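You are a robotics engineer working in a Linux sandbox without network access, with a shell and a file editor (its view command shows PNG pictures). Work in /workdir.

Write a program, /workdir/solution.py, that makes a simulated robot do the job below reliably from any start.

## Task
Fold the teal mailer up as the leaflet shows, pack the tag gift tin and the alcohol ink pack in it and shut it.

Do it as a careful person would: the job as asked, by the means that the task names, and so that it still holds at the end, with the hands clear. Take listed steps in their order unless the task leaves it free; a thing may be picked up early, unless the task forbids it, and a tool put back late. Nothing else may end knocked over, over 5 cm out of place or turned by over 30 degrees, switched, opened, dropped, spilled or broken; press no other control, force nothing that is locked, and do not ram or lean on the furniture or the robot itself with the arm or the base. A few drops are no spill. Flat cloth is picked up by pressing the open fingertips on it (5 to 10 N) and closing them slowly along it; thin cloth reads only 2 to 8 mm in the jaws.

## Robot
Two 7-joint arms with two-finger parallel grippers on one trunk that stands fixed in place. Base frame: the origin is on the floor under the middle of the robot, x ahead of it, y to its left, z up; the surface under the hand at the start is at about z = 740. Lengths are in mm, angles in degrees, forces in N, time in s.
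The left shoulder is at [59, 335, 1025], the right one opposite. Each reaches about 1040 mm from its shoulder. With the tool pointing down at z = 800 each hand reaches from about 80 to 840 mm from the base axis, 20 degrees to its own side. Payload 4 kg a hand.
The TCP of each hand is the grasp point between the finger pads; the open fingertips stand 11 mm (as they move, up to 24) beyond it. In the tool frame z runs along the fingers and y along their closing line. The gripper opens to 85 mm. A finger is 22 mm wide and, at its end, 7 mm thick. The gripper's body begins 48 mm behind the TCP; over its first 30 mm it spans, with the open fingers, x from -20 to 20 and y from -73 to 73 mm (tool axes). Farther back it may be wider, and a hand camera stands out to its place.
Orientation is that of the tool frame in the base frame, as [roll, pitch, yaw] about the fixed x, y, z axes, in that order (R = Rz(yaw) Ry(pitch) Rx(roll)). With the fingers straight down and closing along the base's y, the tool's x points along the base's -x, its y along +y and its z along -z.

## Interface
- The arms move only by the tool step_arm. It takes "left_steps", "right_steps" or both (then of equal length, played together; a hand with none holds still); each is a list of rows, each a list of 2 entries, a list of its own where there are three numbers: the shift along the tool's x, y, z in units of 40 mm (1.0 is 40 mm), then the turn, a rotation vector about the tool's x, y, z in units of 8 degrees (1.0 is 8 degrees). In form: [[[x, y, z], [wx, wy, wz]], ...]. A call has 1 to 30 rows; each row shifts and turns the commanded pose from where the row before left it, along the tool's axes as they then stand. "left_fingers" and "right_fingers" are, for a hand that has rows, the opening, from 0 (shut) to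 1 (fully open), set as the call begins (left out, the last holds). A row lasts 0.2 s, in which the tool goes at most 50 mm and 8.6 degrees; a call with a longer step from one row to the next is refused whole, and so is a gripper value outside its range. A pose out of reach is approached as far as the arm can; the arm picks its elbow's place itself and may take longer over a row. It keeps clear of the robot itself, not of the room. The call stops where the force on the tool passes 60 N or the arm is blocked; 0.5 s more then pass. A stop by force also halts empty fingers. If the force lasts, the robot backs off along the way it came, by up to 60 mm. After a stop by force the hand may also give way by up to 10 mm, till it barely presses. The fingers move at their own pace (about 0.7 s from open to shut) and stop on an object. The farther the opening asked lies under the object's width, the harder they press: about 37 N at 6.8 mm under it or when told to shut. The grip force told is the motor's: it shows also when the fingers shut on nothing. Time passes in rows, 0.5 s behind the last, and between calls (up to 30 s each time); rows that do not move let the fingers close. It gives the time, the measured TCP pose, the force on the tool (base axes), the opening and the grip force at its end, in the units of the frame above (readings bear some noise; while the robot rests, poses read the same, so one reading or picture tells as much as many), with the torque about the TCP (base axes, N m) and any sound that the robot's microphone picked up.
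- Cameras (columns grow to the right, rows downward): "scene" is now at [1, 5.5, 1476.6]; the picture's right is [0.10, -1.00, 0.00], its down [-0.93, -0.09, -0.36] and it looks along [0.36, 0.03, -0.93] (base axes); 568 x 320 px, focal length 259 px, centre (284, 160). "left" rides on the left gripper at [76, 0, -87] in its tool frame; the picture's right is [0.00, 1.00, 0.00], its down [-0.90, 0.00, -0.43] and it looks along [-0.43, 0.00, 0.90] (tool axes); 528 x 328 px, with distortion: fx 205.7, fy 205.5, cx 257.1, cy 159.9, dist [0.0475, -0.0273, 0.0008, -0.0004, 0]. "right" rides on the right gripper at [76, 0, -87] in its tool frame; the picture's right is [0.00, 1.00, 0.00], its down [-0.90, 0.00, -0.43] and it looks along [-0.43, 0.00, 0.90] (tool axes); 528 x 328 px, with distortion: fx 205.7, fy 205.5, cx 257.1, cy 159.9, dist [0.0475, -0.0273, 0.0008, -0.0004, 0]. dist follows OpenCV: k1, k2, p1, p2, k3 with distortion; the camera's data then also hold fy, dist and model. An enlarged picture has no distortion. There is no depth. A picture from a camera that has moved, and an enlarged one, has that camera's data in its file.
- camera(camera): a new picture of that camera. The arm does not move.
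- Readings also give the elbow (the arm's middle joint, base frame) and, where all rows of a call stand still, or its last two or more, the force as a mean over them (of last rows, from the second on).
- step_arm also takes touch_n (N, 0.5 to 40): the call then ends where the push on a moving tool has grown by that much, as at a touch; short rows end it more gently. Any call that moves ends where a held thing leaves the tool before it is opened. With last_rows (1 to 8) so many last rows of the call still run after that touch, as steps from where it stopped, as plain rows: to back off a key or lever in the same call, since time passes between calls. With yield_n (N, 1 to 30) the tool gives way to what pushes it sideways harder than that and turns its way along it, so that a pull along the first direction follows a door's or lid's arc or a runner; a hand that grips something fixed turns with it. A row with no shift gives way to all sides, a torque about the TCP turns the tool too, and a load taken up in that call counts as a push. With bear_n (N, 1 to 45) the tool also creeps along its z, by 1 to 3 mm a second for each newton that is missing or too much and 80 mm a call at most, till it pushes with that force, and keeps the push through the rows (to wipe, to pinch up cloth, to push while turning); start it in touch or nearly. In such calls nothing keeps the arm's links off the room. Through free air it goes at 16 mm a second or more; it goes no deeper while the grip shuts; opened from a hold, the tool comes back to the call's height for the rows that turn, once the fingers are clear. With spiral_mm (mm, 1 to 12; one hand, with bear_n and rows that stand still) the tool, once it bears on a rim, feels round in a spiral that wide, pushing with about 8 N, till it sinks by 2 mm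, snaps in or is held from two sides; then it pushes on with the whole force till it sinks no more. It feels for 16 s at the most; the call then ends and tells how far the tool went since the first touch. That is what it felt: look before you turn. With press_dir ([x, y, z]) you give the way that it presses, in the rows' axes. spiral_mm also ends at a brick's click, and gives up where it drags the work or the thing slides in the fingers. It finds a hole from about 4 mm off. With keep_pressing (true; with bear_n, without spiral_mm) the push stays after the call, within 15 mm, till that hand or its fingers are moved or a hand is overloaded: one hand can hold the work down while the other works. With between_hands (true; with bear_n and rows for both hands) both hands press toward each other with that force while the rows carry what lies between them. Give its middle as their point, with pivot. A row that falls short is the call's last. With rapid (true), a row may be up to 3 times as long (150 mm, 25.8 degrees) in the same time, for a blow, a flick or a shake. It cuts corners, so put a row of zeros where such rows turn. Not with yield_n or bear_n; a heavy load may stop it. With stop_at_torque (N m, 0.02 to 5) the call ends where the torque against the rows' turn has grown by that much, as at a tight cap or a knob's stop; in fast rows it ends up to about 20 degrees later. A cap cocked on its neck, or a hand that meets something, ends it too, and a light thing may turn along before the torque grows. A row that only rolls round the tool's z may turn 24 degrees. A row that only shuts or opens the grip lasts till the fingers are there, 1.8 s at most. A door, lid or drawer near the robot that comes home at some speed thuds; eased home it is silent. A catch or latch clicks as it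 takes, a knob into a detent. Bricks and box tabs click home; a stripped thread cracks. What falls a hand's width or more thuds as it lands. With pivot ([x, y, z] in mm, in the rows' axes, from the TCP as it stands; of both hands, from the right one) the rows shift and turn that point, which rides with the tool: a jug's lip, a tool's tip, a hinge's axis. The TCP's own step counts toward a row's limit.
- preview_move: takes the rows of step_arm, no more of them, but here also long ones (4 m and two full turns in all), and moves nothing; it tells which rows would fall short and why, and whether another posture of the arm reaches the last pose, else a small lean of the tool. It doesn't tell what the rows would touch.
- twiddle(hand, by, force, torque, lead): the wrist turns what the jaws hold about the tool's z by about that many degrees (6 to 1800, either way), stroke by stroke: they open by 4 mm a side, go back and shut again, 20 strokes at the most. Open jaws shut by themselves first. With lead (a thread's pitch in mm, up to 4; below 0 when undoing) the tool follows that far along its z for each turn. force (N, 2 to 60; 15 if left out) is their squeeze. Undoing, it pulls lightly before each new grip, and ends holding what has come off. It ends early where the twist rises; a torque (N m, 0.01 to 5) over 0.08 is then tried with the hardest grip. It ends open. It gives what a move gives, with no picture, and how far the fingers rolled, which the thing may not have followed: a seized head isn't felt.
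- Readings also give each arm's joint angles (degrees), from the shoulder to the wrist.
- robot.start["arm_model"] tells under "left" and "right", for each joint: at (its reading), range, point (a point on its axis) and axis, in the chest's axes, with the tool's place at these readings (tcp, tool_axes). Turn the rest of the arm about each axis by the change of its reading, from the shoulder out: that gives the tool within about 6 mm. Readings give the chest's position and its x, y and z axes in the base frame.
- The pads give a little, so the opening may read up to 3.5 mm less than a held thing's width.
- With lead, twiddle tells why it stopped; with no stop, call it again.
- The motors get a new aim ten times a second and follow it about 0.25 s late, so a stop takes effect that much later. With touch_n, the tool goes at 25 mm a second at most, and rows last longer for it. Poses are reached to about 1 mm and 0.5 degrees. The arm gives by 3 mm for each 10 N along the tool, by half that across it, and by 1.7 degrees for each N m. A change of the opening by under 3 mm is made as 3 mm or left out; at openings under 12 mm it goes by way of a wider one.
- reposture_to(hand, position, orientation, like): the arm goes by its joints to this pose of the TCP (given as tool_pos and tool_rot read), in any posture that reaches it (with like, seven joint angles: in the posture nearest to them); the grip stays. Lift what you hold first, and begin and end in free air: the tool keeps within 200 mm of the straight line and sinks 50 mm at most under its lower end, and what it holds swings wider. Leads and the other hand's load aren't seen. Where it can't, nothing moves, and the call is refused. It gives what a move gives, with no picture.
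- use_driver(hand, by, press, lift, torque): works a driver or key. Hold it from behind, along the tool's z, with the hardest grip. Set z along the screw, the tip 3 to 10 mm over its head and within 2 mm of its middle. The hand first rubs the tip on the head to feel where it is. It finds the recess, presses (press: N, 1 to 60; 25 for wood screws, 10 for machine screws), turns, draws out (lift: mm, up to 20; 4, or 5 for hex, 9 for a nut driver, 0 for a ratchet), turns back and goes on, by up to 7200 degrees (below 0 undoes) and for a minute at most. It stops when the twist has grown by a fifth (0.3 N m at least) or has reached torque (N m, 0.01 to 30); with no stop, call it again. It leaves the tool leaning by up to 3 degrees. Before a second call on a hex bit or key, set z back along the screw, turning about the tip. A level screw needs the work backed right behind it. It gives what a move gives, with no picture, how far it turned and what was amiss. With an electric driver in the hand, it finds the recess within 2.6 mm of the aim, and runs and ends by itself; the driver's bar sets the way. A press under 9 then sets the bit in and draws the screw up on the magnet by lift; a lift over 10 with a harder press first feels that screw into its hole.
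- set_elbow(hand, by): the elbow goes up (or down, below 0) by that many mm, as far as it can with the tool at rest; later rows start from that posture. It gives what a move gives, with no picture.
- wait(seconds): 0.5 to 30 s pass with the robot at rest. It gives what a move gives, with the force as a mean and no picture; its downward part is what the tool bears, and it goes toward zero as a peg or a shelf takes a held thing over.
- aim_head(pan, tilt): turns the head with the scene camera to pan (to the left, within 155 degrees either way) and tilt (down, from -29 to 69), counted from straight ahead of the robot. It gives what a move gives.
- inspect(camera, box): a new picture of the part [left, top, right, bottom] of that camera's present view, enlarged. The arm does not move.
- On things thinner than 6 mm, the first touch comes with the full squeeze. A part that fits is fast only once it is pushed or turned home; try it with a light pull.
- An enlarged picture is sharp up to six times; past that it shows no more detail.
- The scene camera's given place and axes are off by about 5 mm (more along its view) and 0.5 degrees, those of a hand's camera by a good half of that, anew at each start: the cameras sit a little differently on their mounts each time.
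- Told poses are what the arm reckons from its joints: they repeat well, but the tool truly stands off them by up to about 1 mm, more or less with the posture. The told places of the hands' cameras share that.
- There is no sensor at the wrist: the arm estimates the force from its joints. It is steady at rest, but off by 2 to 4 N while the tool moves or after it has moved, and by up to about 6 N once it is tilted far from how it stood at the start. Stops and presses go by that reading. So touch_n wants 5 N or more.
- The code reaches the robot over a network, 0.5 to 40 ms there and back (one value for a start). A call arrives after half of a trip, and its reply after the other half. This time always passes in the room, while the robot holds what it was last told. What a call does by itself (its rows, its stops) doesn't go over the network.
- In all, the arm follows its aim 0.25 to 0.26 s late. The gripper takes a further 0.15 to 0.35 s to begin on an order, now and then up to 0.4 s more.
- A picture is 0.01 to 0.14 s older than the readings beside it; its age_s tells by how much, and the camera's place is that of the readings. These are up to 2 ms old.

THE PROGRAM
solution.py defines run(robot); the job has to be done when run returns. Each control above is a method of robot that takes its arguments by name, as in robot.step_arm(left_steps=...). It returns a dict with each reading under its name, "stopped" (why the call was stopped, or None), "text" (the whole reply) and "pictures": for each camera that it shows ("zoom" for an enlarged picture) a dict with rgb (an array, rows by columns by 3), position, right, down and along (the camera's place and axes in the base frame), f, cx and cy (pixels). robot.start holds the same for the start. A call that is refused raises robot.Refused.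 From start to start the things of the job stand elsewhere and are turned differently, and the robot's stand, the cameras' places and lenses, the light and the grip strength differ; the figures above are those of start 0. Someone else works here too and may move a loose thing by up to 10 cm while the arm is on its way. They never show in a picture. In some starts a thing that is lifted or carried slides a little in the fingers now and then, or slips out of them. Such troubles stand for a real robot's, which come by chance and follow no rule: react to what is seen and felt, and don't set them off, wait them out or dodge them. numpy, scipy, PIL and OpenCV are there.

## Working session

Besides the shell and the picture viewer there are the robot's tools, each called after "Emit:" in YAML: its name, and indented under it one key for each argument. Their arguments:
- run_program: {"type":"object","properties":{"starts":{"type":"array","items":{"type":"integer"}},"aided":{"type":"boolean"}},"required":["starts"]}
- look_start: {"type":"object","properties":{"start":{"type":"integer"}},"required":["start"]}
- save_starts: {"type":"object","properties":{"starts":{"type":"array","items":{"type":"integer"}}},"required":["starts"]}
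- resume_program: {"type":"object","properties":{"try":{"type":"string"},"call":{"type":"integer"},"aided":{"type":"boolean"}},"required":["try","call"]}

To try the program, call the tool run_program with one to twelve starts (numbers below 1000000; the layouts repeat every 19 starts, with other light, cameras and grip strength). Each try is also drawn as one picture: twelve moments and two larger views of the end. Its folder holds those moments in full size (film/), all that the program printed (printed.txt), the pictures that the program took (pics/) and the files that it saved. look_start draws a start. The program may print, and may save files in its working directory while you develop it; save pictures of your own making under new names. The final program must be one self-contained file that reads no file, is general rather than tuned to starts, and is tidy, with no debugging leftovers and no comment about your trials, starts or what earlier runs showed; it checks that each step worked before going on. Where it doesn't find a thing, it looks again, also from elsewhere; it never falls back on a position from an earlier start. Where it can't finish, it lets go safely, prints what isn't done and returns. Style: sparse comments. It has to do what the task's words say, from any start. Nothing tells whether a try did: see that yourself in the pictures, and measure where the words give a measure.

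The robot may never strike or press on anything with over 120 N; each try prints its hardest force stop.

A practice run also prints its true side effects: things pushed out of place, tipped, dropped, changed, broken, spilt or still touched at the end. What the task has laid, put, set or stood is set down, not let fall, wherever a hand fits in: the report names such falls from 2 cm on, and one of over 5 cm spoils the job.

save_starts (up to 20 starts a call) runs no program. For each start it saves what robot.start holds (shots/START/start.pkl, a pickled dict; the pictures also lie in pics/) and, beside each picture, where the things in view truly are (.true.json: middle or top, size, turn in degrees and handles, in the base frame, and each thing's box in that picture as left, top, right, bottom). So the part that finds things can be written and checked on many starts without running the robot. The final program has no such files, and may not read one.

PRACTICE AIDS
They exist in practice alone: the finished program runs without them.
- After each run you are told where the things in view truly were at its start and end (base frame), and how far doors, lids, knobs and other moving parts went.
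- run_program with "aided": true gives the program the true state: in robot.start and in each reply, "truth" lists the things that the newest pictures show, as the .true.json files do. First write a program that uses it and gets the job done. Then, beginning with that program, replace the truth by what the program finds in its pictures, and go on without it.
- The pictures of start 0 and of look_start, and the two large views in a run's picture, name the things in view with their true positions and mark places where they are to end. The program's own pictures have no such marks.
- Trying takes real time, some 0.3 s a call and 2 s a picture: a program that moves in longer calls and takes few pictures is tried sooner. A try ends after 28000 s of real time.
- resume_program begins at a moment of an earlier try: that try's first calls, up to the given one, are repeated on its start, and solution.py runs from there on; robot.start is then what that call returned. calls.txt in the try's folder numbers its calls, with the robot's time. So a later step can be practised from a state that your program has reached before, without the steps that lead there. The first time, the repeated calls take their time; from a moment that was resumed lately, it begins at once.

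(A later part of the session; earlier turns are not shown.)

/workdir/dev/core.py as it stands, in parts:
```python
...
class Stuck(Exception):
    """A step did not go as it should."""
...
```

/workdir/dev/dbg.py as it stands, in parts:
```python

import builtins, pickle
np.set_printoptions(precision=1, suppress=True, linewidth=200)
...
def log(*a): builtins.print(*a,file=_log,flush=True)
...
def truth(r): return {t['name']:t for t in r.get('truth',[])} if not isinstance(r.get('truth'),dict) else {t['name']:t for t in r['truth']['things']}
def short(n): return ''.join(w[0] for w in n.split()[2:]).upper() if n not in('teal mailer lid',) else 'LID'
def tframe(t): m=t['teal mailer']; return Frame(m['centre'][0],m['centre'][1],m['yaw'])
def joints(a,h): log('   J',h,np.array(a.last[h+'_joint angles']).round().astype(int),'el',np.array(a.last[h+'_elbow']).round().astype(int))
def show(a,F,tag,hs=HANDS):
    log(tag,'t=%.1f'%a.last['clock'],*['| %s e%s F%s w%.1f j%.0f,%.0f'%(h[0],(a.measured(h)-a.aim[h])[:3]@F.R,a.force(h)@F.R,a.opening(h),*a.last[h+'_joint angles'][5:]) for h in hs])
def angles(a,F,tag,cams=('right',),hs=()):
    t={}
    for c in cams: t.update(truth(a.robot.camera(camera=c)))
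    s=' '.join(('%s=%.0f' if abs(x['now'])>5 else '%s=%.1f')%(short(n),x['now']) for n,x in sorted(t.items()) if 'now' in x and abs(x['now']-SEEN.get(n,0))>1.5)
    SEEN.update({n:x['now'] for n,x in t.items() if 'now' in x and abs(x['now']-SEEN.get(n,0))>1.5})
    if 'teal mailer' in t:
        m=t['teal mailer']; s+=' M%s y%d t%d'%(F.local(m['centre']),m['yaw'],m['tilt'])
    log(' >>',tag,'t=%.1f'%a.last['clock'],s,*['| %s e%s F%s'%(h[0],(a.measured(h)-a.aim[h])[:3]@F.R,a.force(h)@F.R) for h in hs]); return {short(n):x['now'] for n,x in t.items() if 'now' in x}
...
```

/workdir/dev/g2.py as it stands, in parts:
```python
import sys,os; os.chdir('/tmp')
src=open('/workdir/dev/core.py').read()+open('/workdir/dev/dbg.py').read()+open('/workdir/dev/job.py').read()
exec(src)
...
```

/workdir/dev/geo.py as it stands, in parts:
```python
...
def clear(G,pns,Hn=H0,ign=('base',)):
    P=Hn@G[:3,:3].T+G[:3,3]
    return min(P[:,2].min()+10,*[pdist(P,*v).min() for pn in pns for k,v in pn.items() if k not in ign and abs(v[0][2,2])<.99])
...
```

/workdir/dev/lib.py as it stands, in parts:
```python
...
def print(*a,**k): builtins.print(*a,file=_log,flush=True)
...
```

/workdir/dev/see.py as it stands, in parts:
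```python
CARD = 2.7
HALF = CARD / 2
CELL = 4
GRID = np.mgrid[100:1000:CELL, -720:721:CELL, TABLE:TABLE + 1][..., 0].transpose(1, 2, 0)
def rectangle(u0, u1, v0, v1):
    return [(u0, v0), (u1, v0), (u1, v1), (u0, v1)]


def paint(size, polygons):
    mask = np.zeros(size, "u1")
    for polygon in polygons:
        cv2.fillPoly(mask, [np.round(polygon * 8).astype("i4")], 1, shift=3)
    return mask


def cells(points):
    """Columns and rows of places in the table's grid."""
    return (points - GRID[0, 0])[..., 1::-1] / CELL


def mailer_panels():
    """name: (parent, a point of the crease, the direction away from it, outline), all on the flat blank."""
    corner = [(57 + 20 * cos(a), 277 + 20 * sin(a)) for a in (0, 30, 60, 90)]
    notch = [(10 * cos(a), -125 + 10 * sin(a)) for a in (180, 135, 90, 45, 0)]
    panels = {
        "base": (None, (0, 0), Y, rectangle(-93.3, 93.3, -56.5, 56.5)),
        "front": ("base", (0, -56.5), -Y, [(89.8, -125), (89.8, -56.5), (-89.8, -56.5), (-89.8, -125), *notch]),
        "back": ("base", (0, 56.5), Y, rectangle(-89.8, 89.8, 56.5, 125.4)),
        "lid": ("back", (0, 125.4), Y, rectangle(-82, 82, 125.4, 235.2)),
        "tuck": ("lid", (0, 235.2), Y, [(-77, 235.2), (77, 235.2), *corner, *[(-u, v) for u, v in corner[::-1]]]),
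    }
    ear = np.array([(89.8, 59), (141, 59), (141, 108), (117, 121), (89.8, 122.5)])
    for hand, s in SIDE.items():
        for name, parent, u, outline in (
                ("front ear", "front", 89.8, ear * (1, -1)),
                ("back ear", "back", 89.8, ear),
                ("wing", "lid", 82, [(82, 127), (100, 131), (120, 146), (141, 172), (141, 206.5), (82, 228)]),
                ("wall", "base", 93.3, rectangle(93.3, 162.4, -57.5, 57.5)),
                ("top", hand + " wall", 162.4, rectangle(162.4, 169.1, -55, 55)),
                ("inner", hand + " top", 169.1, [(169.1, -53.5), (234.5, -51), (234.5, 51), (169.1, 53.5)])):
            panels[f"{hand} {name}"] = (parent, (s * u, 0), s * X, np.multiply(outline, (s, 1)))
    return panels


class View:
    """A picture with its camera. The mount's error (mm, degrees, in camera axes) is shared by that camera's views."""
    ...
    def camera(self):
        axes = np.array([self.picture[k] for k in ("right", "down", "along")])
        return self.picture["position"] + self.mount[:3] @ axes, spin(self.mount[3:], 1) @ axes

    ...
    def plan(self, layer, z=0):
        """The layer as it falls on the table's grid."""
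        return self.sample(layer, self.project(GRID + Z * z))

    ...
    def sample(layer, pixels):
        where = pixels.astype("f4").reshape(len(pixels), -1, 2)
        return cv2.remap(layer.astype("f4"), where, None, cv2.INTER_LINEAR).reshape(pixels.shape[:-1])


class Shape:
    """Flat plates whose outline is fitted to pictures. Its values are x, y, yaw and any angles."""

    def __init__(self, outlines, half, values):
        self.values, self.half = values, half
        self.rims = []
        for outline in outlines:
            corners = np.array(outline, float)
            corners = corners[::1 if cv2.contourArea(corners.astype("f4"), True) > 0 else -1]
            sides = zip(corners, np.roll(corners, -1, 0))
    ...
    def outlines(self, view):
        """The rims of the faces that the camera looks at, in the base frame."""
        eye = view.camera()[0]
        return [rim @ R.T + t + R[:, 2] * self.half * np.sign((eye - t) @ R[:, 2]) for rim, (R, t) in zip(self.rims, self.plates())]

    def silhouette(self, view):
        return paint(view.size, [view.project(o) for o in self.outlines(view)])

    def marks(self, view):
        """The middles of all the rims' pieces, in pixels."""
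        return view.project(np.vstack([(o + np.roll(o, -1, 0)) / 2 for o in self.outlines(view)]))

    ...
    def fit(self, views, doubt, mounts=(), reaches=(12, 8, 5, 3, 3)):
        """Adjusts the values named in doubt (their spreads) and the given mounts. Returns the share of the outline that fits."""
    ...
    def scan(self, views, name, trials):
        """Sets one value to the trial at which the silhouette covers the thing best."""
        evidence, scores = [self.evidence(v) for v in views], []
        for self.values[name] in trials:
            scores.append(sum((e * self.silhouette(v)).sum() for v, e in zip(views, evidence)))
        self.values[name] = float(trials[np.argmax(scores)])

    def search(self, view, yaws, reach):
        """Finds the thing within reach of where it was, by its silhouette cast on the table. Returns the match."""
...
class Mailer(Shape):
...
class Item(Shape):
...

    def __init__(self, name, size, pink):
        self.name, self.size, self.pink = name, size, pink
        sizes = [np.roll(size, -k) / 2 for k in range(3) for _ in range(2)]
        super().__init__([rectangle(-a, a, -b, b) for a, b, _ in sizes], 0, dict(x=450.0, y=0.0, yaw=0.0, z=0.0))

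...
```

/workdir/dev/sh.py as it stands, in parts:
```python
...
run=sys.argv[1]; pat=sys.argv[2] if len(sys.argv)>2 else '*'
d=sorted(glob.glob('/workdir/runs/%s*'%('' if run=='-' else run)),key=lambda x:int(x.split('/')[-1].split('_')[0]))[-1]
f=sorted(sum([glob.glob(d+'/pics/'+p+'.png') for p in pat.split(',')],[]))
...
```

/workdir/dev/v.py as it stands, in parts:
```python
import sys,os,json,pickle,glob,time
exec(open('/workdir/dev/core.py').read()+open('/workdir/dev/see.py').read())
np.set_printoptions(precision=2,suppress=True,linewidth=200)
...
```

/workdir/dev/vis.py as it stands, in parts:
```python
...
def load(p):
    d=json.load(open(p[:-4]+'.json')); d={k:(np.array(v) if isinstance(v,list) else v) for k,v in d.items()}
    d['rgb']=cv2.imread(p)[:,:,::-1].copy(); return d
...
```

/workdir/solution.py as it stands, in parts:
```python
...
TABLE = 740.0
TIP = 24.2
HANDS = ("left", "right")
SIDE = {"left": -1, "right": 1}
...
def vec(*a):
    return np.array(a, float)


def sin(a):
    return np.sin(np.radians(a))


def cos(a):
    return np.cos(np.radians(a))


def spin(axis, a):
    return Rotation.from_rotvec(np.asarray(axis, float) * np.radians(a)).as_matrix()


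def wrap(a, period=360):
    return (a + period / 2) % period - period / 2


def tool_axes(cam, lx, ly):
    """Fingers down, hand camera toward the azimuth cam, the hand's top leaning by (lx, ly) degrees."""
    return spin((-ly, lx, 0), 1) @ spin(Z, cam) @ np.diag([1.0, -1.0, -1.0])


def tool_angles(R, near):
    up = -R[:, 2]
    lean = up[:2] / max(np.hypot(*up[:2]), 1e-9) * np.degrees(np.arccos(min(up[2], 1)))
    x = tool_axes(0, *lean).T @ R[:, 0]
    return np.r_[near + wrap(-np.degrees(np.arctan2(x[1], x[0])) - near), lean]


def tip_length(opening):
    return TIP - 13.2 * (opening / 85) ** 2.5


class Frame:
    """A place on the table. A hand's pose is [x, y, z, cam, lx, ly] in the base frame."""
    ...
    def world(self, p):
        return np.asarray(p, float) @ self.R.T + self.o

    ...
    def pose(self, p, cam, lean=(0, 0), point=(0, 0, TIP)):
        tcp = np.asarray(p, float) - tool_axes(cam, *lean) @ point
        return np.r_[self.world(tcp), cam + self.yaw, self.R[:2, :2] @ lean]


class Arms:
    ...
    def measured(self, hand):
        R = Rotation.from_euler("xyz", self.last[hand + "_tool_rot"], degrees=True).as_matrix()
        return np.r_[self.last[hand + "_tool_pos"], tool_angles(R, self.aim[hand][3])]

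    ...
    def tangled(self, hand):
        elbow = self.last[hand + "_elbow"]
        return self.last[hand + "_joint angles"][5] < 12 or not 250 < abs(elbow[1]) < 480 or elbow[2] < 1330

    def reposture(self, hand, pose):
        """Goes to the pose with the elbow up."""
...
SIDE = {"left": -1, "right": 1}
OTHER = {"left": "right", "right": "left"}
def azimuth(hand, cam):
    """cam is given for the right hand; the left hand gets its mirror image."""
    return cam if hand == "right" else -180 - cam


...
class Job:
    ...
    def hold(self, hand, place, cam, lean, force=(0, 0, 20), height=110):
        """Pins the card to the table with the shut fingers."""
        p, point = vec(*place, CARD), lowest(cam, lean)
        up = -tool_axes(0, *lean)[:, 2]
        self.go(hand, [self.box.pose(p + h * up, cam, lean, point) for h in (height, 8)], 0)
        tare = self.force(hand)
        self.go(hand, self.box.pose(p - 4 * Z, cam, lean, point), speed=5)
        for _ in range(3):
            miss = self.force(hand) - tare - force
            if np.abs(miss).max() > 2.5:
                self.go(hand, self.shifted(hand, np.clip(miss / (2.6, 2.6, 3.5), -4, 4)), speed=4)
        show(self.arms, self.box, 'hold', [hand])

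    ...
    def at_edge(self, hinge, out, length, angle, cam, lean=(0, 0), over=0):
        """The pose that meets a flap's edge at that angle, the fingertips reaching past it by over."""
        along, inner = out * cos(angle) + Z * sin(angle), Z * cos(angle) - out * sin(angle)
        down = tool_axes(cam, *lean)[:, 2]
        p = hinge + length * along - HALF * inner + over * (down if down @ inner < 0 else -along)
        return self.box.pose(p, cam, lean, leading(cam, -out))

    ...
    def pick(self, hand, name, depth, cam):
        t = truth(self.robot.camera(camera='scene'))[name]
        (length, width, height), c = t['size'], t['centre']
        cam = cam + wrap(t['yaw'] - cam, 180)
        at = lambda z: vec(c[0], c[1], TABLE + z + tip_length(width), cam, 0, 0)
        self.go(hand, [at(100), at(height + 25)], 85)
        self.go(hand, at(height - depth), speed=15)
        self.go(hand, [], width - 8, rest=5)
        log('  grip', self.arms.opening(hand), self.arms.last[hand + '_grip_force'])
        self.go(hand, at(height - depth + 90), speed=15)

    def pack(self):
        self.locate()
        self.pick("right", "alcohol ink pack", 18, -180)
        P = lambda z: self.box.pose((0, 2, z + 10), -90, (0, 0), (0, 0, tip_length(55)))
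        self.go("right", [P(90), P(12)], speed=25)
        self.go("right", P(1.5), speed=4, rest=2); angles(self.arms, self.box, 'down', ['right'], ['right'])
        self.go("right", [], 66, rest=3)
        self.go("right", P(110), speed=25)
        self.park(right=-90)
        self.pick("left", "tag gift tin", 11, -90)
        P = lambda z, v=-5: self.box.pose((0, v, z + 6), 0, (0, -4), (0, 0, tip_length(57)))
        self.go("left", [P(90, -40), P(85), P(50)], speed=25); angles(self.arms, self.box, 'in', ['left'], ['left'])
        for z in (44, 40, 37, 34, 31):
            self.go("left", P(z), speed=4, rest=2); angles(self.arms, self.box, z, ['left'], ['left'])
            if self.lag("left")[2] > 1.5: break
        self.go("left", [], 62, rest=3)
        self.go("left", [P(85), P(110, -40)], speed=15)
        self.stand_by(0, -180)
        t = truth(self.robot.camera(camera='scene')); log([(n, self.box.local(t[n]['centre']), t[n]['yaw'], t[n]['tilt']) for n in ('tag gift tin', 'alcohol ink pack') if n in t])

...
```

```bash
cd /workdir; cat > dev/job.py <<'E'


HUB = vec(0, 67, 0)
LID_CREASE = vec(0, 57.3, 70.25)


def azimuth(hand, cam):
    """cam is given for the right hand; the left hand gets its mirror image."""
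    return cam if hand == "right" else -180 - cam


def lowest(cam, lean):
    R = tool_axes(cam, *lean)
    return vec(-11 * np.clip(30 * R[2, 0], -1, 1), -7 * np.clip(30 * R[2, 1], -1, 1), TIP)


def leading(cam, way):
    """The edge of the shut fingertips that leads when the hand moves the given way."""
    x, y, _ = np.round(way @ tool_axes(cam, 0, 0))
    return vec(11 * x, 7 * y, TIP)


def about_hub(place, yaw):
    return Frame(*(place - (spin(Z, yaw) @ HUB)[:2]), yaw)


def between(frames):
    """Small steps through the frames, turning about the blank's middle."""
    steps = []
    for a, b in zip(frames, frames[1:]):
        ends, turn = np.array([a.world(HUB)[:2], b.world(HUB)[:2]]), b.yaw - a.yaw
        n = 1 + int(max(abs(turn) / 7, np.linalg.norm(ends[1] - ends[0]) / 18))
        steps += [about_hub(vec(1 - s, s) @ ends, a.yaw + s * turn) for s in np.linspace(0, 1, n + 1)[1:]]
    return steps


class Job:
    def __init__(self, robot):
        self.robot, self.arms = robot, Arms(robot)
        self.mounts = {camera: np.zeros(6) for camera in ("scene", *HANDS)}
        self.mailer = Mailer()
        self.ink = Item("alcohol ink pack", (74, 55, 28), pink=(0, 0.3))
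        self.tin = Item("tag gift tin", (117, 57, 17), pink=(0.35, 1))
        self.box = self.overview = self.table = self.first_place = self.work_place = self.turning_place = None

    # Looking

    def view(self, camera):
        if camera != "zoom":
            reply = self.robot.camera(camera=camera)
            note(reply)  #D
            return View(reply["pictures"][camera], self.mounts[camera])
        marks, (rows, columns) = self.mailer.marks(self.overview), self.overview.size
        box = np.clip([*marks.min(0) - 14, *marks.max(0) + 14], 0, [columns, rows] * 2)
        reply = self.robot.inspect(camera="scene", box=[int(k) for k in box])
        note(reply)  #D
        return View(reply["pictures"]["zoom"], self.mounts["scene"])

    def locate(self, cameras=("zoom", *HANDS), scans=None):
        """Updates the mailer's place and creases. scans gives the range of creases that have moved far."""
        mailer, known = self.mailer, dict(self.mailer.values)
        doubt = dict.fromkeys(list(mailer.panels)[1:], 3) | dict(x=6, y=6, yaw=3)
        for attempt in range(2):
            views = [self.view(camera) for camera in cameras]
            for name, (low, high) in (scans or {}).items():
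                mailer.scan(views, name, np.arange(low, high + 1, 3))
            share = mailer.fit(views, doubt)
            compare(self, views, share, known)  #D
            if share > 0.6:
                self.box = mailer.frame
                return
            mailer.values.update(known)
            if not attempt:
                mailer.search(self.view("scene"), known["yaw"] + np.arange(-48, 49, 4), 160)
        raise Stuck("the mailer is not seen where and how it should be")

    def angle(self, hand, name, low, high):
        self.locate([hand], {name: (low, high)})
        return self.mailer.values[name]

    def survey(self):
        """Finds the blank, calibrates the cameras on it and chooses where to work."""
        self.robot.aim_head(pan=0, tilt=60)
        views = []
        for cams in ((-90, -90), (0, -180)):
            self.stand_by(*cams)
            views += [self.view(hand) for hand in HANDS]
        self.overview = scene = self.view("scene")
        self.mailer.values.update(x=450.0, y=0.0)
        self.mailer.search(scene, np.arange(-270, 90, 5), 300)
        doubt = dict(x=20, y=20, yaw=8)
        if self.mailer.fit([scene], doubt) < 0.5:
            raise Stuck("the blank is not in sight")
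        views.append(self.view("zoom"))
        share = self.mailer.fit(views, doubt, list(self.mounts.values()), (20, 12, 8, 5, 3, 3))
        compare(self, views, share, {}); log('  mounts', *self.mounts.values())  #D
        if share < 0.7:
            raise Stuck("the cameras do not agree on the blank")
        self.box = self.mailer.frame

        x, y = GRID[:, 0, 0], GRID[0, :, 1]
        light = scene.plan(scene.brightness)[:, abs(y) < 400]
        edge = x[1:-1][(np.median(light[2:] - light[:-2], 1) > 0.2) & (x[1:-1] < 500)].max(initial=150)
        bare = scene.plan(scene.wood | (cv2.dilate(self.mailer.silhouette(scene), np.ones((5, 5))) > 0)) > 0.5
        _, labels = cv2.connectedComponents((~bare[:, abs(y) < 300]).astype("u1"))
        back = x[np.isin(labels, labels[-1][labels[-1] > 0]).any(1)].min(initial=x[-1])
        sides = y[bare[x > edge + 20][0]]
        self.table = (edge < GRID[..., 0]) & (GRID[..., 0] < back) & (max(sides[0], -640) < y) & (y < min(sides[-1], 640))
        self.turning_place = vec(min(back - 280, max(edge + 190, 450)), 0)
        self.first_place = Frame(min(back - 312, max(edge + 105, 420)), 0, -90)
        self.work_place = Frame(max(edge + 155, min(back - 200, 470)), 0, -90)
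        log('  table', edge, back, sides[[0, -1]], 'places', self.turning_place, self.first_place.o, self.work_place.o)  #D

    def find(self, item):
        for reach in (0, 90, -90):
            if reach:
                self.arms.go({h: self.arms.aim[h] + vec(reach, 0, 0, 0, 0, 0) * (1 if reach > 0 else 2) for h in HANDS})
            if any(item.spot(self.view(camera), self.table, self.mailer) for camera in ("scene", *HANDS)):
                return
        raise Stuck(f"the {item.name} is not in sight")

    # Moving

    def go(self, hand, poses, grip=None, **options):
        return self.arms.go({hand: poses}, None if grip is None else {hand: grip}, **options)

    def shifted(self, hand, by):
        return self.arms.aim[hand] + np.r_[self.box.R @ by, 0, 0, 0]

    def force(self, hand):
        return self.arms.force(hand) @ self.box.R

    def lag(self, hand):
        return (self.arms.measured(hand) - self.arms.aim[hand])[:3] @ self.box.R

    def rise(self, hand, z):
        if self.arms.aim[hand][2] < TABLE + TIP + z:
            self.go(hand, self.shifted(hand, Z * (TABLE + TIP + z - self.arms.aim[hand][2])))

    def park(self, **cams):
        """Takes hands up and out to their own sides and turns them there."""
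        ways, goals = {}, {}
        for hand, cam in cams.items():
            now = self.arms.aim[hand]
            goal = goals[hand] = vec(440, -SIDE[hand] * 270, TABLE + 270, cam - 90, 0, 0)
            ways[hand] = [np.r_[now[:2], max(now[2], TABLE + 150), now[3:]], np.r_[goal[:3], now[3:]]]
            if self.arms.last[hand + "_joint angles"][5] > 0:
                ways[hand][1][4:] = 0
        self.arms.go(ways, dict.fromkeys(cams, 0), speed=45)
        for hand in cams:
            if self.arms.tangled(hand):
                joints(self.arms, hand)  #D
                self.arms.reposture(hand, goals[hand])
        self.arms.go(goals)

    def stand_by(self, left=-90, right=-90):
        self.park(left=left, right=right)

    def hold(self, hand, place, cam, lean, force, height=110):
        """Pins the card to the table with the shut fingers."""
        p, point = vec(*place, CARD), lowest(cam, lean)
        up = -tool_axes(0, *lean)[:, 2]
        for _ in range(3):
            before = self.box.world(p)
            self.go(hand, self.box.pose(p + height * up, cam, lean, point), 0)
            self.locate(("zoom", hand))
            if np.linalg.norm(self.box.world(p) - before) < 8:
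                break
        self.go(hand, self.box.pose(p + 8 * up, cam, lean, point))
        tare = self.force(hand)
        self.go(hand, self.box.pose(p - 4 * Z, cam, lean, point), speed=5)
        for _ in range(3):
            miss = self.force(hand) - tare - force
            if np.abs(miss).max() > 2.5:
                self.go(hand, self.shifted(hand, np.clip(miss / (2.6, 2.6, 3.5), -4, 4)), speed=4)
        show(self.arms, self.box, 'hold', [hand])  #D

    def let_go(self, hand, height=110):
        up = -tool_axes(*self.arms.aim[hand][3:])[:, 2]
        self.go(hand, [self.arms.aim[hand] + np.r_[h * up, 0, 0, 0] for h in (14, height)])

    def at_edge(self, crease, out, length, angle, cam, lean=(0, 0), over=0):
        """The pose that meets a flap's edge at that angle, the fingertips reaching past it by over."""
        along, inner = out * cos(angle) + Z * sin(angle), Z * cos(angle) - out * sin(angle)
        down = tool_axes(cam, *lean)[:, 2]
        p = crease + length * along - HALF * inner + over * (down if down @ inner < 0 else -along)
        return self.box.pose(p, cam, lean, leading(cam, -out))

    def pry(self, hand, name, enough, crease, out, length, cam, push, top, rows, sag=0):
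        """Lifts a flap by the friction of the fingertips against its edge, till it stays up by enough degrees."""
        normal = tool_axes(cam, 0, 0)[:, 0]
        normal *= np.sign(normal @ out)

        def at(angle, depth, dz=0):
            shift = self.box.R @ (-depth * spin(np.cross(out, Z), angle) @ normal + dz * Z)
            return self.at_edge(crease, out, length, angle, cam) + np.r_[shift, 0, 0, 0]

        for _ in range(6):
            self.go(hand, [at(0, -5, 50), at(0, -5, 5)], 0)
            tare = self.force(hand)
            self.go(hand, at(0, -5, -2), speed=3)
            dz = self.arms.measured(hand)[2] - at(0, 0)[2]
            self.go(hand, at(0, 3, dz - 0.6), speed=3)
            felt = (self.force(hand) - tare) @ normal
            depth = 3 + np.clip((push - felt) / 1.8, -2, 7)
            log('  pry %s dz %.1f felt %.1f lag %.1f depth %.1f' % (name, dz, felt, self.lag(hand) @ normal, depth))  #D
            arc = [at(a, depth + sag * min(a / 25, 1), dz) for a in np.linspace(0, top, rows + 1)]
            self.go(hand, [at(0, depth, dz - 0.6), *arc], speed=40)
            self.go(hand, at(top, -14), speed=12)
            if self.angle(hand, name, 0, top) > enough:
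                return
        raise Stuck(f"the {name} panel does not come up")

    # Carrying

    def hand_for(self, item):
        return "left" if item.frame.o[1] > self.box.o[1] else "right"

    def pick(self, hand, item, cam):
        """Grips the item across its width, the hand turned as near to the azimuth cam as may be."""
        width, height = item.size[1:]

        def at(z):
            return vec(*item.frame.o[:2], TABLE + z + tip_length(width), cam + wrap(item.values["yaw"] - cam, 180), 0, 0)

        for _ in range(4):
            before = at(105)
            self.go(hand, before, 85)
            if not item.spot(self.view(hand), self.table, self.mailer):
                raise Stuck(f"the {item.name} is not where it was")
            compare_item(item)  #D
            if np.linalg.norm(at(105)[:2] - before[:2]) < 15:
                break
        self.go(hand, [at(90), at(height + 8)])
        if not self.go(hand, at(item.grip_height), speed=15, touch_n=12):
            raise Stuck(f"the fingers came down on the {item.name}")
        self.go(hand, [], width - 8, rest=5)
        self.check_grip(hand, item)
        self.arms.holding = True

    def check_grip(self, hand, item):
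        log('  grip', self.arms.opening(hand), self.arms.last[hand + '_grip_force'])  #D
        if abs(self.arms.opening(hand) - item.size[1]) > 4.5:
            raise Stuck(f"the {item.name} is not held")

    def set_down(self, hand, item, at, floor, opening):
        """Lowers the item along at(height of its underside) till it rests, and opens the fingers."""
        self.go(hand, at(floor + 10), speed=20)
        self.check_grip(hand, item)
        for z in np.arange(floor + 1, floor - 12, -3):
            self.go(hand, at(z), speed=4, rest=2)
            show(self.arms, self.box, 'down %.0f' % z, [hand])  #D
            if self.lag(hand)[2] > 1.7:
                break
        self.arms.holding = False
        self.go(hand, [], opening, rest=3)

    def clear_table(self):
        """Sets the items aside where they lie in the way of the blank or the hands."""
        self.stand_by(0, -180)
        self.locate()
        frames = [self.box, *between([*self.route(self.first_place), self.work_place])]
        rims = [*self.mailer.rims]
        swept = [f.world(rim) for f in frames for rim in rims]
        swept.append(self.work_place.world(np.c_[rectangle(-285, 285, -75, 50), np.zeros(4)]))
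        free = cv2.distanceTransform(1 - paint(GRID.shape[:2], map(cells, swept)), cv2.DIST_L2, 5) * CELL
        inland = cv2.distanceTransform(self.table.astype("u1"), cv2.DIST_L2, 5) * CELL
        for item in (self.ink, self.tin):
            self.find(item)
            corners = np.vstack(item.outlines(self.overview))
            log('  room for', item.name, View.sample(free, cells(corners)).min())  #D
            if View.sample(free, cells(corners)).min() > 14:
                continue
            hand, half = self.hand_for(item), item.size[1] / 2
            spots = GRID[(cv2.erode(free, np.ones((item.size[0] // CELL, 1))) > half + 25) & (inland > 65) & (GRID[..., 0] < 600)]
            if not len(spots):
                raise Stuck(f"there is no room for the {item.name}")
            spot = spots[np.argmin(np.linalg.norm(spots - item.frame.o, axis=1))]
            cam = azimuth(hand, -180) - 90
            self.pick(hand, item, cam)
            cam += wrap(-cam, 180) if self.arms.aim[hand][3] < cam else 180 + wrap(-cam, 180)

            def at(z):
                return vec(*spot[:2], TABLE + z + item.grip_height + tip_length(item.size[1]), cam, 0, 0)

            log('  spot', spot, cam, self.arms.aim[hand][3])  #D
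            self.go(hand, [self.shifted(hand, 10 * Z), at(10)], speed=20)
            self.set_down(hand, item, at, 0, 75)
            self.stand_by(0, -180)

    # Sliding the blank

    def route(self, goal):
        yaw = goal.yaw + wrap(self.box.yaw - goal.yaw)
        return [Frame(*self.box.o[:2], yaw), about_hub(self.turning_place, yaw), about_hub(self.turning_place, goal.yaw), goal]

    def shove(self, route, seat, start, cam, flip=0):
        """Cages the blank between two fingertips that slide on the table, and takes it along the route."""
        def poses(frame, place, z):
            frame, poses = Frame(*frame.o[:2], frame.yaw + flip), {}
            for hand, s in SIDE.items():
                p = vec(s * place[0], place[1] * cos(flip), z[hand])
                home = vec(59, -335 * s, TABLE) - frame.world(p * (1, 1, 0))
                far = np.linalg.norm(home)
                lean = (home / far * np.clip((far - 690) / 5.5, 0, 26) - s * 8 * abs(cos(frame.yaw)) * Y) @ frame.R
                heel = abs(tool_axes(azimuth(hand, cam), *lean[:2])[2, :2]) @ (11, 7)
                poses[hand] = frame.pose(p + heel * Z, azimuth(hand, cam), lean[:2])
            return poses

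        def move(*stages, **options):
            self.arms.go({h: [s[h] for s in stages] for h in HANDS}, dict.fromkeys(HANDS, 0), **options)

        move(poses(route[0], start, dict.fromkeys(HANDS, 90)))
        joints(self.arms, 'left'); joints(self.arms, 'right')  #D
        self.locate(HANDS)
        if np.linalg.norm(self.box.world(HUB) - route[0].world(HUB)) > 8 or abs(wrap(self.box.yaw - route[0].yaw)) > 3:
            return
        route = [Frame(*self.box.o[:2], route[0].yaw + wrap(self.box.yaw - route[0].yaw)), *route[1:]]
        move(poses(route[0], start, dict.fromkeys(HANDS, 6)))
        z = dict.fromkeys(HANDS, -2)
        move(poses(route[0], start, z), speed=4)
        z = {h: z[h] + self.lag(h)[2] - 0.7 for h in HANDS}
        show(self.arms, self.box, 'touch')  #D
        move(poses(route[0], seat, z), speed=8)
        move(*(poses(frame, seat, z) for frame in between(route)), speed=20)
        show(self.arms, self.box, 'shoved'); joints(self.arms, 'left'); joints(self.arms, 'right')  #D
        move(*(poses(route[-1], start, dict.fromkeys(HANDS, z)) for z in (8, 100)))
        self.mailer.values.update(x=route[-1].o[0], y=route[-1].o[1], yaw=route[-1].yaw)

    def is_at(self, goal):
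        return np.linalg.norm(self.box.o - goal.o) < 15 and abs(wrap(self.box.yaw - goal.yaw)) < 4

    def turn(self):
        """Lays the blank square before the robot, the lid away from it."""
        for _ in range(5):
            self.stand_by(0, -180)
            self.locate()
            if self.is_at(self.first_place):
                self.mailer.values["yaw"] = wrap(self.box.yaw)
                self.box = self.mailer.frame
                return
            route = self.route(self.first_place)
            askew = route[0].yaw - self.first_place.yaw
            flip = -180 * np.sign(askew) * (abs(askew) > 93)
            if flip:
                route[2:] = [about_hub(self.turning_place, self.first_place.yaw + 86 * np.sign(askew))]
            self.shove(route, (120.5, 129.5), (150, 139), -180, flip)
        raise Stuck("the blank does not come into place")

    def advance(self):
        """Pushes the blank away from the table's edge, now that the lid stands out of the leaflet's way."""
        for _ in range(3):
            self.stand_by()
            self.locate()
            if self.is_at(self.work_place) or self.box.o[0] > self.work_place.o[0]:
                return
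            self.shove([self.box, self.work_place], (149.5, -69), (163, -83), -90)
        raise Stuck("the blank does not come into place")

    # Folding

    def fold_back(self):
        self.stand_by()
        self.hold("left", (27, 20), -90, (-15, 0), (-1, -2, 20))
        self.go("right", self.box.pose((150, 200, 100), -109))
        self.pry("right", "back", 5, vec(97, 56.5, HALF), Y, 164.7, -109, 7, 40, 8, 1)

        def lift(a, length=160):
            lean = np.interp(a, [10, 40, 75, 115], [0, 28, 28, 5]), np.interp(a, [60, 120], [0, 8])
            return self.at_edge(vec(101, 56.5, HALF), Y, length, a, -90, lean, np.interp(a, [6, 12, 80, 110], [14, 15, 15, 30]))

        def bend(a):
            u, length, lean = (np.interp(a, (108, 122, 132), k) for k in ((101, 55, 40), (130, 100, 62), (8, 24, 14)))
            return self.at_edge(vec(u, 56.5, HALF), Y, length, a, -90, (9, lean))

        self.go("right", [lift(20, 190), lift(6, 175), lift(6)], speed=15)
        self.go("right", [lift(a) for a in np.linspace(6, 30, 6)[1:]], speed=25)
        if self.angle("right", "back", 0, 45) < 18:
            raise Stuck("the back wall slipped off the finger")
        self.go("right", [lift(a) for a in (*np.linspace(30, 74, 6)[1:], *np.linspace(74, 22, 6))], speed=25)
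        self.mailer.values["back"] = 35.0
        self.let_go("left", 120)
        self.locate(("zoom", "left"), {"back": (15, 60)})
        self.hold("left", (-195, -10), -90, (-15, 0), (0, 0, 20))
        self.go("right", [lift(a) for a in np.linspace(22, 108, 11)[1:]], speed=25)
        self.go("right", [bend(a) for a in (*np.linspace(108, 132, 5), *np.linspace(134, 155, 11))], speed=15, rest=4)
        angles(self.arms, self.box, 'over', ['right'], ['right'])  #D
        self.robot.wait(seconds=10)
        self.go("right", [*map(bend, np.linspace(150, 108, 8)), *map(lift, (100, 90, 78)), lift(78, 190)], speed=25)
        self.go("right", self.box.pose((190, 150, 170), -90))
        self.let_go("left", 130)
        self.stand_by()
        self.mailer.values["back"] = 90.0
        self.locate(scans={"back": (60, 120), "lid": (-15, 45)})
        self.expect("back", 76, 104)

    def expect(self, name, low, high):
        if not low < self.mailer.values[name] < high:
            raise Stuck(f"the {name} panel stands at {self.mailer.values[name]:.0f} degrees")

    def fold_front(self):
        self.hold("left", (0, 25), -90, (-26, 0), (0, 4, 24))
        self.pry("right", "front", 8, vec(24, -56.5, HALF), -Y, 68.5, -90, 12, 42, 6)

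        def at(a, length=68.5):
            lean = np.interp(a, [14, 90], [0, 22]), np.interp(a, [14, 40, 90], [-12, -20, 0])
            return self.at_edge(vec(64, -56.5, HALF), -Y, length, a, -90, lean, np.interp(a, [14, 30], [9, 12]))

        self.go("right", [at(25, 85), at(14, 80), at(14)], speed=15)
        self.go("right", [at(a) for a in np.linspace(14, 154, 16)], speed=20)
        angles(self.arms, self.box, 'over', ['right'], ['right'])  #D
        self.robot.wait(seconds=8)
        self.go("right", [at(a) for a in np.linspace(150, 70, 10)], speed=20)
        self.rise("right", 130)
        self.let_go("left", 130)
        self.stand_by(0, -180)
        self.locate(scans={"front": (0, 120)})
        self.expect("front", 74, 106)

    def fold_ears(self, hand):
        s, other = SIDE[hand], OTHER[hand]
        cam = azimuth(hand, -180)
        self.hold(other, (-s * 200, -5), azimuth(other, -180), (-s * 12, 0), (0, 0, 15))
        for back, rake, reach, z, top in ((1, 41, 36, 21, 145), (-1, 0, 38, 38, 148)):
            def at(a, off=0):
                turn = spin(X, -back) @ spin(Z, -s * back * a)
                turned, *lean = tool_angles(turn @ tool_axes(cam, s * rake, 0), cam - s * back * a)
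                p = vec(s * 89.8, back * 56.5, HALF) + turn @ vec(s * reach, 0, z)
                return self.box.pose(p, turned, lean, (0, 0, TIP + off))

            name = f"{hand} {'back' if back > 0 else 'front'} ear"
            self.go(hand, [at(-15, 110), at(-15, 50)], 45)
            self.go(hand, at(-15), speed=20)
            self.go(hand, [], 0, rest=3)
            self.check_pinch(hand, name)
            self.go(hand, [at(a) for a in np.linspace(-15, top, 23)[1:]])
            angles(self.arms, self.box, 'over', [hand], [hand]); joints(self.arms, hand)  #D
            self.robot.wait(seconds=4)
            self.go(hand, [at(a) for a in np.linspace(135, 90, 7)])
            self.go(hand, [], 24, rest=2)
            self.go(hand, at(90, 90))
            self.mailer.values[name] = 88.0
            if back > 0:
                self.go(hand, self.shifted(hand, 125 * Z))
                joints(self.arms, hand)  #D
                if not self.arms.reposture(hand, self.box.pose((s * 200, -70, 230), cam)):
                    self.park(**{hand: cam})
        self.let_go(other, 130)
        self.stand_by(0, -180)
        self.locate()

    def check_pinch(self, hand, name):
        log('  pinch', name, self.arms.opening(hand))  #D
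        if not 0.8 < self.arms.opening(hand) < 7:
            raise Stuck(f"the {name} is not between the fingers")

    def fold_side(self, hand):
        s, other = SIDE[hand], OTHER[hand]
        cam, out = azimuth(hand, -360), s * X
        self.park(**{hand: cam, other: -90})
        self.hold(other, (-s * 20, -4), -90, (-s * 6, 0), (-s * 3, 0, 24), 130)
        top, foot = vec(s * 165.7, -14, HALF), vec(s * 93.3, -14, HALF)
        self.pry(hand, hand + " inner", 8, top, out, 68.8, cam, 10, 55, 7)

        def inner(a, length=68.8):
            lean = s * np.interp(a, [14, 100, 170], [8, 8, 20]), 0
            over = np.interp(a, [14, 30, 100, 170], [9, 12, 14, 26])
            return self.at_edge(top + Z * np.interp(a, [90, 180], [0, 4]), out, length, a, cam, lean, over)

        self.go(hand, [inner(25, 85), inner(12, 80), inner(12)], speed=15)
        self.go(hand, [inner(a) for a in np.linspace(12, 180, 16)[1:]], speed=20)
        angles(self.arms, self.box, 180, [hand], [hand])  #D
        self.robot.wait(seconds=5)
        self.go(hand, [inner(a) for a in np.linspace(170, 70, 8)], speed=20)
        self.mailer.values.update({hand + " top": 55.0, hand + " inner": 55.0})
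        self.locate((hand, "zoom"), {hand + " inner": (-45, 90)})
        self.pry(hand, hand + " wall", 15, foot, out, 77, cam, 8, 50, 7)

        def outer(a, gap=0):
            ridge = foot + max((spin(-s * Y, a) @ vec(s * r, 0, z) for r, z in ((76, 0), (69.1, -HALF))), key=lambda p: s * p[0])
            return self.box.pose(ridge + gap * out - 12 * Z, cam, (s * np.interp(a, [45, 90], [0, 12]), 0), leading(cam, -out))

        self.go(hand, [outer(35, 20), outer(15, 8)], speed=20)
        self.go(hand, [outer(a) for a in np.linspace(15, 88, 9)], speed=20)
        self.robot.wait(seconds=3)
        self.go(hand, [outer(75), outer(60), outer(45), outer(40, 25)], speed=20)
        self.angle(hand, hand + " wall", 20, 75)
        self.roll(hand)

    def roll(self, hand):
        """One hand carries the side wall upright and presses it down, the other sweeps its inner half home."""
        s, other = SIDE[hand], OTHER[hand]

        def ridge(a, off):
            p = vec(s * 93.3, -18, HALF) + spin(-s * Y, a) @ vec(s * (77 + off), 0, -1)
            return self.box.pose(p, azimuth(hand, -360), (s * np.interp(a, [46, 90], [30, 1]), -2))

        def sweep(a, r=54):
            p = vec(s * 88, -5, 74) + spin(-s * Y, a) @ vec(-s * r, 0, HALF)
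            return self.box.pose(p, -90, (-s * np.interp(a, [55, 85], [42, 48]), 0), leading(-90, s * X))

        self.go(hand, [ridge(47, 24), ridge(47, 6)], 0)
        self.go(hand, ridge(47, -4), speed=4)
        self.go(hand, [ridge(a, -4) for a in (60, 70, 80, 90)], speed=10)
        self.go(hand, ridge(90.5, -8), speed=4)
        angles(self.arms, self.box, 'press', [hand], [hand])  #D
        self.go(other, [self.shifted(other, 24 * Z), self.box.pose((-s * 25, -6, 90), -90, (-s * 15, 0)), sweep(-25, 70), sweep(-8)])
        self.go(other, [sweep(a) for a in np.linspace(0, 76, 9)], speed=10)
        clicks = 0
        for home in (94, 96, 98):
            self.arms.go({other: sweep(home), hand: ridge(93, -9)}, speed=4, rest=2)
            angles(self.arms, self.box, home, [hand], HANDS)  #D
            for off in (-13, -17, -21, -25):
                clicks += self.arms.last["text"].count("click")
                if clicks < 2:
                    self.arms.go({other: sweep(home + 1), hand: ridge(94, off)}, speed=3, rest=2)
                    show(self.arms, self.box, off)  #D
            clicks += self.arms.last["text"].count("click")
            if clicks >= 2:
                break
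        self.go(other, [sweep(70), sweep(30)], speed=10)
        self.go(hand, ridge(94, -26), speed=4, rest=2)
        self.go(hand, [self.shifted(hand, Z * z) for z in (25, 90)], speed=15)
        self.go(other, self.box.pose((-s * 40, -20, 150), -90, (-s * 20, 0)))
        self.stand_by()
        self.mailer.values.update({f"{hand} {name}": 90.0 for name in ("wall", "top", "inner", "front ear", "back ear")})
        self.locate(scans={hand + " wall": (30, 90)})
        self.expect(hand + " wall", 84, 96)

    # Packing and shutting

    def pack(self, item):
        self.find(item)
        hand = self.hand_for(item)
        if item is self.ink:
            cam, lean, v, floor, opening = -90, (0, 0), 2, CARD, 66
        else:
            cam, lean, v, floor, opening = azimuth(hand, -180), (0, -4), -5, CARD + self.ink.size[2], 62
        self.pick(hand, item, cam - 90)

        def at(z, v=v):
            return self.box.pose((0, v, z + item.grip_height), cam, lean, (0, 0, tip_length(item.size[1])))

        self.go(hand, self.shifted(hand, 85 * Z), speed=15)
        self.go(hand, [at(88, -40), at(85)], speed=25)
        self.set_down(hand, item, at, floor, opening)
        self.go(hand, [at(85), at(110, -40)], speed=15)
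        self.stand_by(0, -180)
        self.locate()

    def fold_wings(self):
        """Turns both wings in, tips them into the box with the lid, and creases the tuck over the front wall."""
        def wing(hand, a, lid, rake, off=0):
            s, cam = SIDE[hand], azimuth(hand, -180)
            tip, turn = spin(X, lid), spin(Z, -s * a)
            turned, *lean = tool_angles(tip @ turn @ tool_axes(cam, s * rake, 0), cam - s * a)
            return self.box.pose(LID_CREASE + tip @ (s * 82 * X + turn @ vec(s * 43, 0, 70)), turned, lean, (0, 0, TIP + off))

        def both(*stages, **options):
            self.arms.go({h: [wing(h, *stage) for stage in stages] for h in HANDS}, **options)

        def pinch():
            self.arms.go({}, dict.fromkeys(HANDS, 0), rest=4)
            for hand in HANDS:
                self.check_pinch(hand, hand + " wing")

        def behind(lid, gap=0):
            p = vec(np.interp(lid, [35, 60], [-50, -25]), HALF + gap, np.interp(lid, [35, 65, 88], [150, 165, 181]))
            return self.box.pose(LID_CREASE + spin(X, lid) @ p, -90, (-5, 0), (11, 0, TIP))

        def over_rim(a):
            p = vec(-25, -57.85, 70.25) + spin(X, 90 + a) @ vec(0, CARD, 43 - a / 9)
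            return self.box.pose(p, -90, (-5, 0), (-11, 0, TIP))

        self.arms.go({h: self.box.pose((SIDE[h] * 230, 40, 200), azimuth(h, -180)) for h in HANDS}, dict.fromkeys(HANDS, 30))
        both((0, 0, 5, 50))
        both((0, 0, 5), speed=15)
        pinch()
        both(*((a, 0, 5) for a in np.linspace(0, 95, 9)[1:]))
        self.arms.go({}, dict.fromkeys(HANDS, 13), rest=3)
        both((95, 0, -7))
        pinch()
        both(*((95 - a / 15, a, -7) for a in np.linspace(0, 34, 7)[1:]))
        angles(self.arms, self.box, 34, ['scene'], HANDS); joints(self.arms, 'left'); joints(self.arms, 'right')  #D
        self.go("left", [], 16, rest=3)
        self.go("left", wing("left", 93, 34, -7, 70))
        self.go("left", [self.box.pose((-170, -20, 260), 45), self.box.pose((-170, 0, 260), -90)], 0)
        self.go("left", [self.box.pose((-50, 20, 250), -90), behind(28, 10), behind(34)])
        self.go("right", [], 16, rest=3)
        self.go("right", wing("right", 93, 34, -7, 70))
        self.go("right", self.box.pose((180, -10, 200), -360), 0)
        self.go("right", [self.box.pose((u, -5, z), -360, (5, 0)) for u, z in ((105, 150), (98.7, 80))])
        self.go("right", self.box.pose((98, -5, 62.6), -360, (5, 0)), speed=5)
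        self.go("left", [behind(a) for a in np.linspace(35, 89, 9)[1:]], speed=15)
        angles(self.arms, self.box, 89, ['scene'], HANDS)  #D
        self.go("left", [over_rim(a) for a in np.linspace(0, 52, 8)], speed=3)
        angles(self.arms, self.box, 52, ['scene'], HANDS)  #D
        self.robot.wait(seconds=3)
        self.go("left", [over_rim(40), self.box.pose((-25, -126, 62), -90, (-5, 0)), self.box.pose((0, -150, 80), -90)], speed=15)
        self.let_go("right", 50)
        self.mailer.values.update({"left wing": 88.0, "right wing": 88.0, "lid": 75.0, "tuck": 25.0})

    def shut(self):
        """One hand backs the box and then presses the lid, the other guides the tuck's edge in through the notch."""
        def backing(v, z):
            return self.box.pose((5, v, z), -360, (14, 15), leading(-360, -Y))

        def guide(v, z):
            return self.box.pose((0, v, z), -90, (-12, 0), (-11, 0, TIP))

        def on_lid(a, gap=0):
            return self.box.pose(LID_CREASE + spin(X, a) @ vec(10, HALF + gap, 50), -360, (14, 20), (0, 0, TIP + 4))

        self.locate(scans={"lid": (50, 89), "tuck": (0, 60)})
        self.go("right", [self.box.pose((90, 90, 130), -360, (0, 15)), backing(75, 110), backing(66, 58)])
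        self.go("right", backing(58, 58), speed=5)
        self.go("left", guide(-122, 54), speed=15)
        self.go("left", [guide(-100, 54), guide(-66, 74), guide(-49, 74)], speed=8)
        angles(self.arms, self.box, 'in', ['scene'], HANDS)  #D
        self.go("left", guide(-49, 55), speed=4)
        self.go("right", [backing(70, 100), on_lid(30, 15), on_lid(40)], speed=15)
        self.go("right", [on_lid(a) for a in (50, 58, 66, 74)], speed=6)
        angles(self.arms, self.box, 74, ['scene'], HANDS)  #D
        self.go("left", [guide(-54, 76), guide(-90, 110), self.box.pose((-150, -90, 160), -90)], speed=15)
        self.go("right", [on_lid(a) for a in (84, 92, 97)], speed=6)
        angles(self.arms, self.box, 97, ['scene'], HANDS)  #D
        self.robot.wait(seconds=4)
        self.go("right", on_lid(50, 40), speed=10)
        self.stand_by()
        self.mailer.values.update(lid=90.0, tuck=90.0)
        self.locate(scans={"lid": (60, 90), "tuck": (0, 90)})
        self.expect("lid", 86, 96)


def run(robot):
    job = Job(robot)
    steps = [
        ("finding the blank", job.survey),
        ("clearing the table", job.clear_table),
        ("turning the blank", job.turn),
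        ("the back wall", job.fold_back),
        ("moving the blank", job.advance),
        ("the front wall", job.fold_front),
        ("the right ears", lambda: job.fold_ears("right")),
        ("the left ears", lambda: job.fold_ears("left")),
        ("the right side", lambda: job.fold_side("right")),
        ("the left side", lambda: job.fold_side("left")),
        ("packing the alcohol ink pack", lambda: job.pack(job.ink)),
        ("packing the tag gift tin", lambda: job.pack(job.tin)),
        ("the wings", job.fold_wings),
        ("shutting the lid", job.shut),
    ]
    steps = pick_steps(job, steps)  #D
    for k, (name, step) in enumerate(steps):
        try:
            begin(job, name)  #D
            step()
        except Stuck as trouble:
            log('STUCK', trouble)  #D
            print(f"Not done: {', '.join(name for name, _ in steps[k:])} ({trouble}).")
            return
    begin(job, 'end')  #D
E
python3 - <<'E'
s=open('/workdir/dev/see.py').read()
s=s.replace('''    def __init__(self, name, size, pink):
        self.name, self.size, self.pink = name, size, pink
''','''    def __init__(self, name, size, pink):
        self.name, self.size, self.pink = name, size, pink
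        self.grip_height = 0.36 * size[2]
''')
open('/workdir/dev/see.py','w').write(s)
s=open('/workdir/dev/dbg.py').read()
s=s.replace("import builtins, pickle","import builtins, pickle, sys, json")
s=s.replace("    t={}\n    for c in cams: t.update","    t={}\n    if 'truth' not in a.last: return show(a,F,tag,hs)\n    for c in cams: t.update")
s+='''
TR={}; NV=[0]
NAMES={'front':'front wall','back':'back wall','lid':'lid','tuck':'tuck flap'}
for _h in HANDS: NAMES.update({_h+' '+a:_h+' '+b for a,b in (('front ear','front ear'),('back ear','back ear'),('wing','lid wing'),('wall','outer wall'),('top','wall top'),('inner','inner wall'))})
def note(r): TR.update(truth(r))
def compare(j,views,share,known):
    v=j.mailer.values; s=''; NV[0]+=1
    pickle.dump(dict(pics=[{**w.picture,'rgb':cv2.imencode('.png',w.picture['rgb'])[1]} for w in views],mounts=[w.mount.copy() for w in views],known=known,values=dict(v),truth=dict(TR)),open('v_%02d.pkl'%NV[0],'wb'))
    if 'teal mailer' in TR:
        m=TR['teal mailer']; s+=' err %.0f %.0f %.1f'%(v['x']-m['centre'][0],v['y']-m['centre'][1],wrap(v['yaw']-m['yaw']))
    for n in NAMES:
        t=TR.get('teal mailer '+NAMES[n],{}).get('now'); k=short('a b '+NAMES[n]) if n!='lid' else 'LID'
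        if abs(v[n]-SEEN.get('v'+n,0))>4 or (t is not None and abs(t-v[n])>4 and abs(t-v[n]-SEEN.get('e'+n,0))>2):
            s+=' %s=%.0f'%(k,v[n])+('' if t is None else '/%.0f'%t); SEEN['v'+n]=v[n]; SEEN['e'+n]=0 if t is None else t-v[n]
    log('  V%d t=%.0f q%.2f (%.0f %.0f %.1f)'%(NV[0],j.arms.last['clock'],share,v['x'],v['y'],v['yaw'])+s); TR.clear()
def compare_item(it):
    t=TR.get(it.name); log('  item',it.name,it.frame.o[:2],'%.0f'%it.values['yaw'],'' if t is None else 'err %s %.0f'%(it.frame.o[:2]-t['centre'][:2],wrap(it.values['yaw']-t['yaw'],180))); TR.clear()
def begin(j,name):
    log('==',name,'t=%.1f'%j.arms.last['clock'])
    if j.box is None: return
    F=lambda f:[*map(float,f.o[:2]),float(f.yaw)]
    pickle.dump(dict(t=j.arms.last['clock'],aim=j.arms.aim,mounts=j.mounts,values=j.mailer.values,box=F(j.box),over=j.overview.picture,table=j.table,first=F(j.first_place),work=F(j.work_place),turning=j.turning_place),open('s_%s.pkl'%name.replace(' ','_'),'wb'))
def pick_steps(j,steps):
    names=[n for n,_ in steps]; f=lambda k:[i for i,n in enumerate(names) if k in n][0]
    if STATE:
        import base64,zlib
        d=pickle.loads(zlib.decompress(base64.b64decode(STATE))); j.arms.aim=d['aim']; j.mounts=d['mounts']; j.mailer.values=d['values']; j.box=Frame(*d['box'])
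        j.overview=View({**d['over'],'rgb':np.zeros((320,568,3),'u1')},j.mounts['scene']); j.table=d['table']; j.first_place=Frame(*d['first']); j.work_place=Frame(*d['work']); j.turning_place=d['turning']
    return steps[f(FIRST):f(LAST)+1]
'''
open('/workdir/dev/dbg.py','w').write(s)
E
cat > dev/mk <<'E'
#!/usr/bin/env python3
"""mk [last]  |  mk RUN first [last]  |  mk final"""
import sys,glob,pickle,zlib,base64,re
a=sys.argv[1:]; R=lambda n:open('/workdir/dev/%s.py'%n).read()
if a==['final']:
    s=R('head')+R('core')+R('see')+R('job'); s=''.join(l for l in s.splitlines(True) if not l.rstrip().endswith('#D'))
else:
    state,first,last='','finding','shutting'
    if a and a[0][0].isdigit():
        d=sorted(glob.glob('/workdir/runs/%s*'%a[0]))[0]; first=a[1]; last=a[2] if len(a)>2 else last
        st=pickle.load(open([f for f in glob.glob(d+'/s_*.pkl') if first.replace(' ','_') in f.split('/')[-1]][0],'rb')); st['over'].pop('rgb')
        state=base64.b64encode(zlib.compress(pickle.dumps(st))).decode()
        c=[l.split() for l in open(d+'/calls.txt') if l[0].isdigit()]
        print(d.split('/')[-1],'t',st['t'],'call',[x for x in c if abs(float(x[1])-st['t'])<0.07 and x[3] not in('camera','inspect')][-1:])
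    elif a: last=a[0]
    s=R('core')+R('see')+R('dbg')+R('job')+'\nSTATE,FIRST,LAST=%r,%r,%r\n'%(state,first,last)
open('/workdir/solution.py','w').write(s); compile(s,'solution.py','exec')
E
echo '"""Folds the teal mailer, packs the alcohol ink pack and the tag gift tin in it and shuts it."""' > dev/head.py
cat > dev/lg <<'E'
#!/bin/bash
# lg [run] [grep pattern]
n=$1; [ -z "$n" -o "$n" = "-" ] && n=$(ls /workdir/runs | sort -V | tail -1 | cut -d_ -f1)
for d in /workdir/runs/$n*; do echo "#### $(basename $d)"; grep -E "${2:-.}" $d/log.txt | cut -c1-230 | sed 's/  */ /g; s/\[ /[/g; s/ \]/]/g'; tail -8 $d/printed.txt; done
E
dev/mk turning
```

```text
(no output)
```

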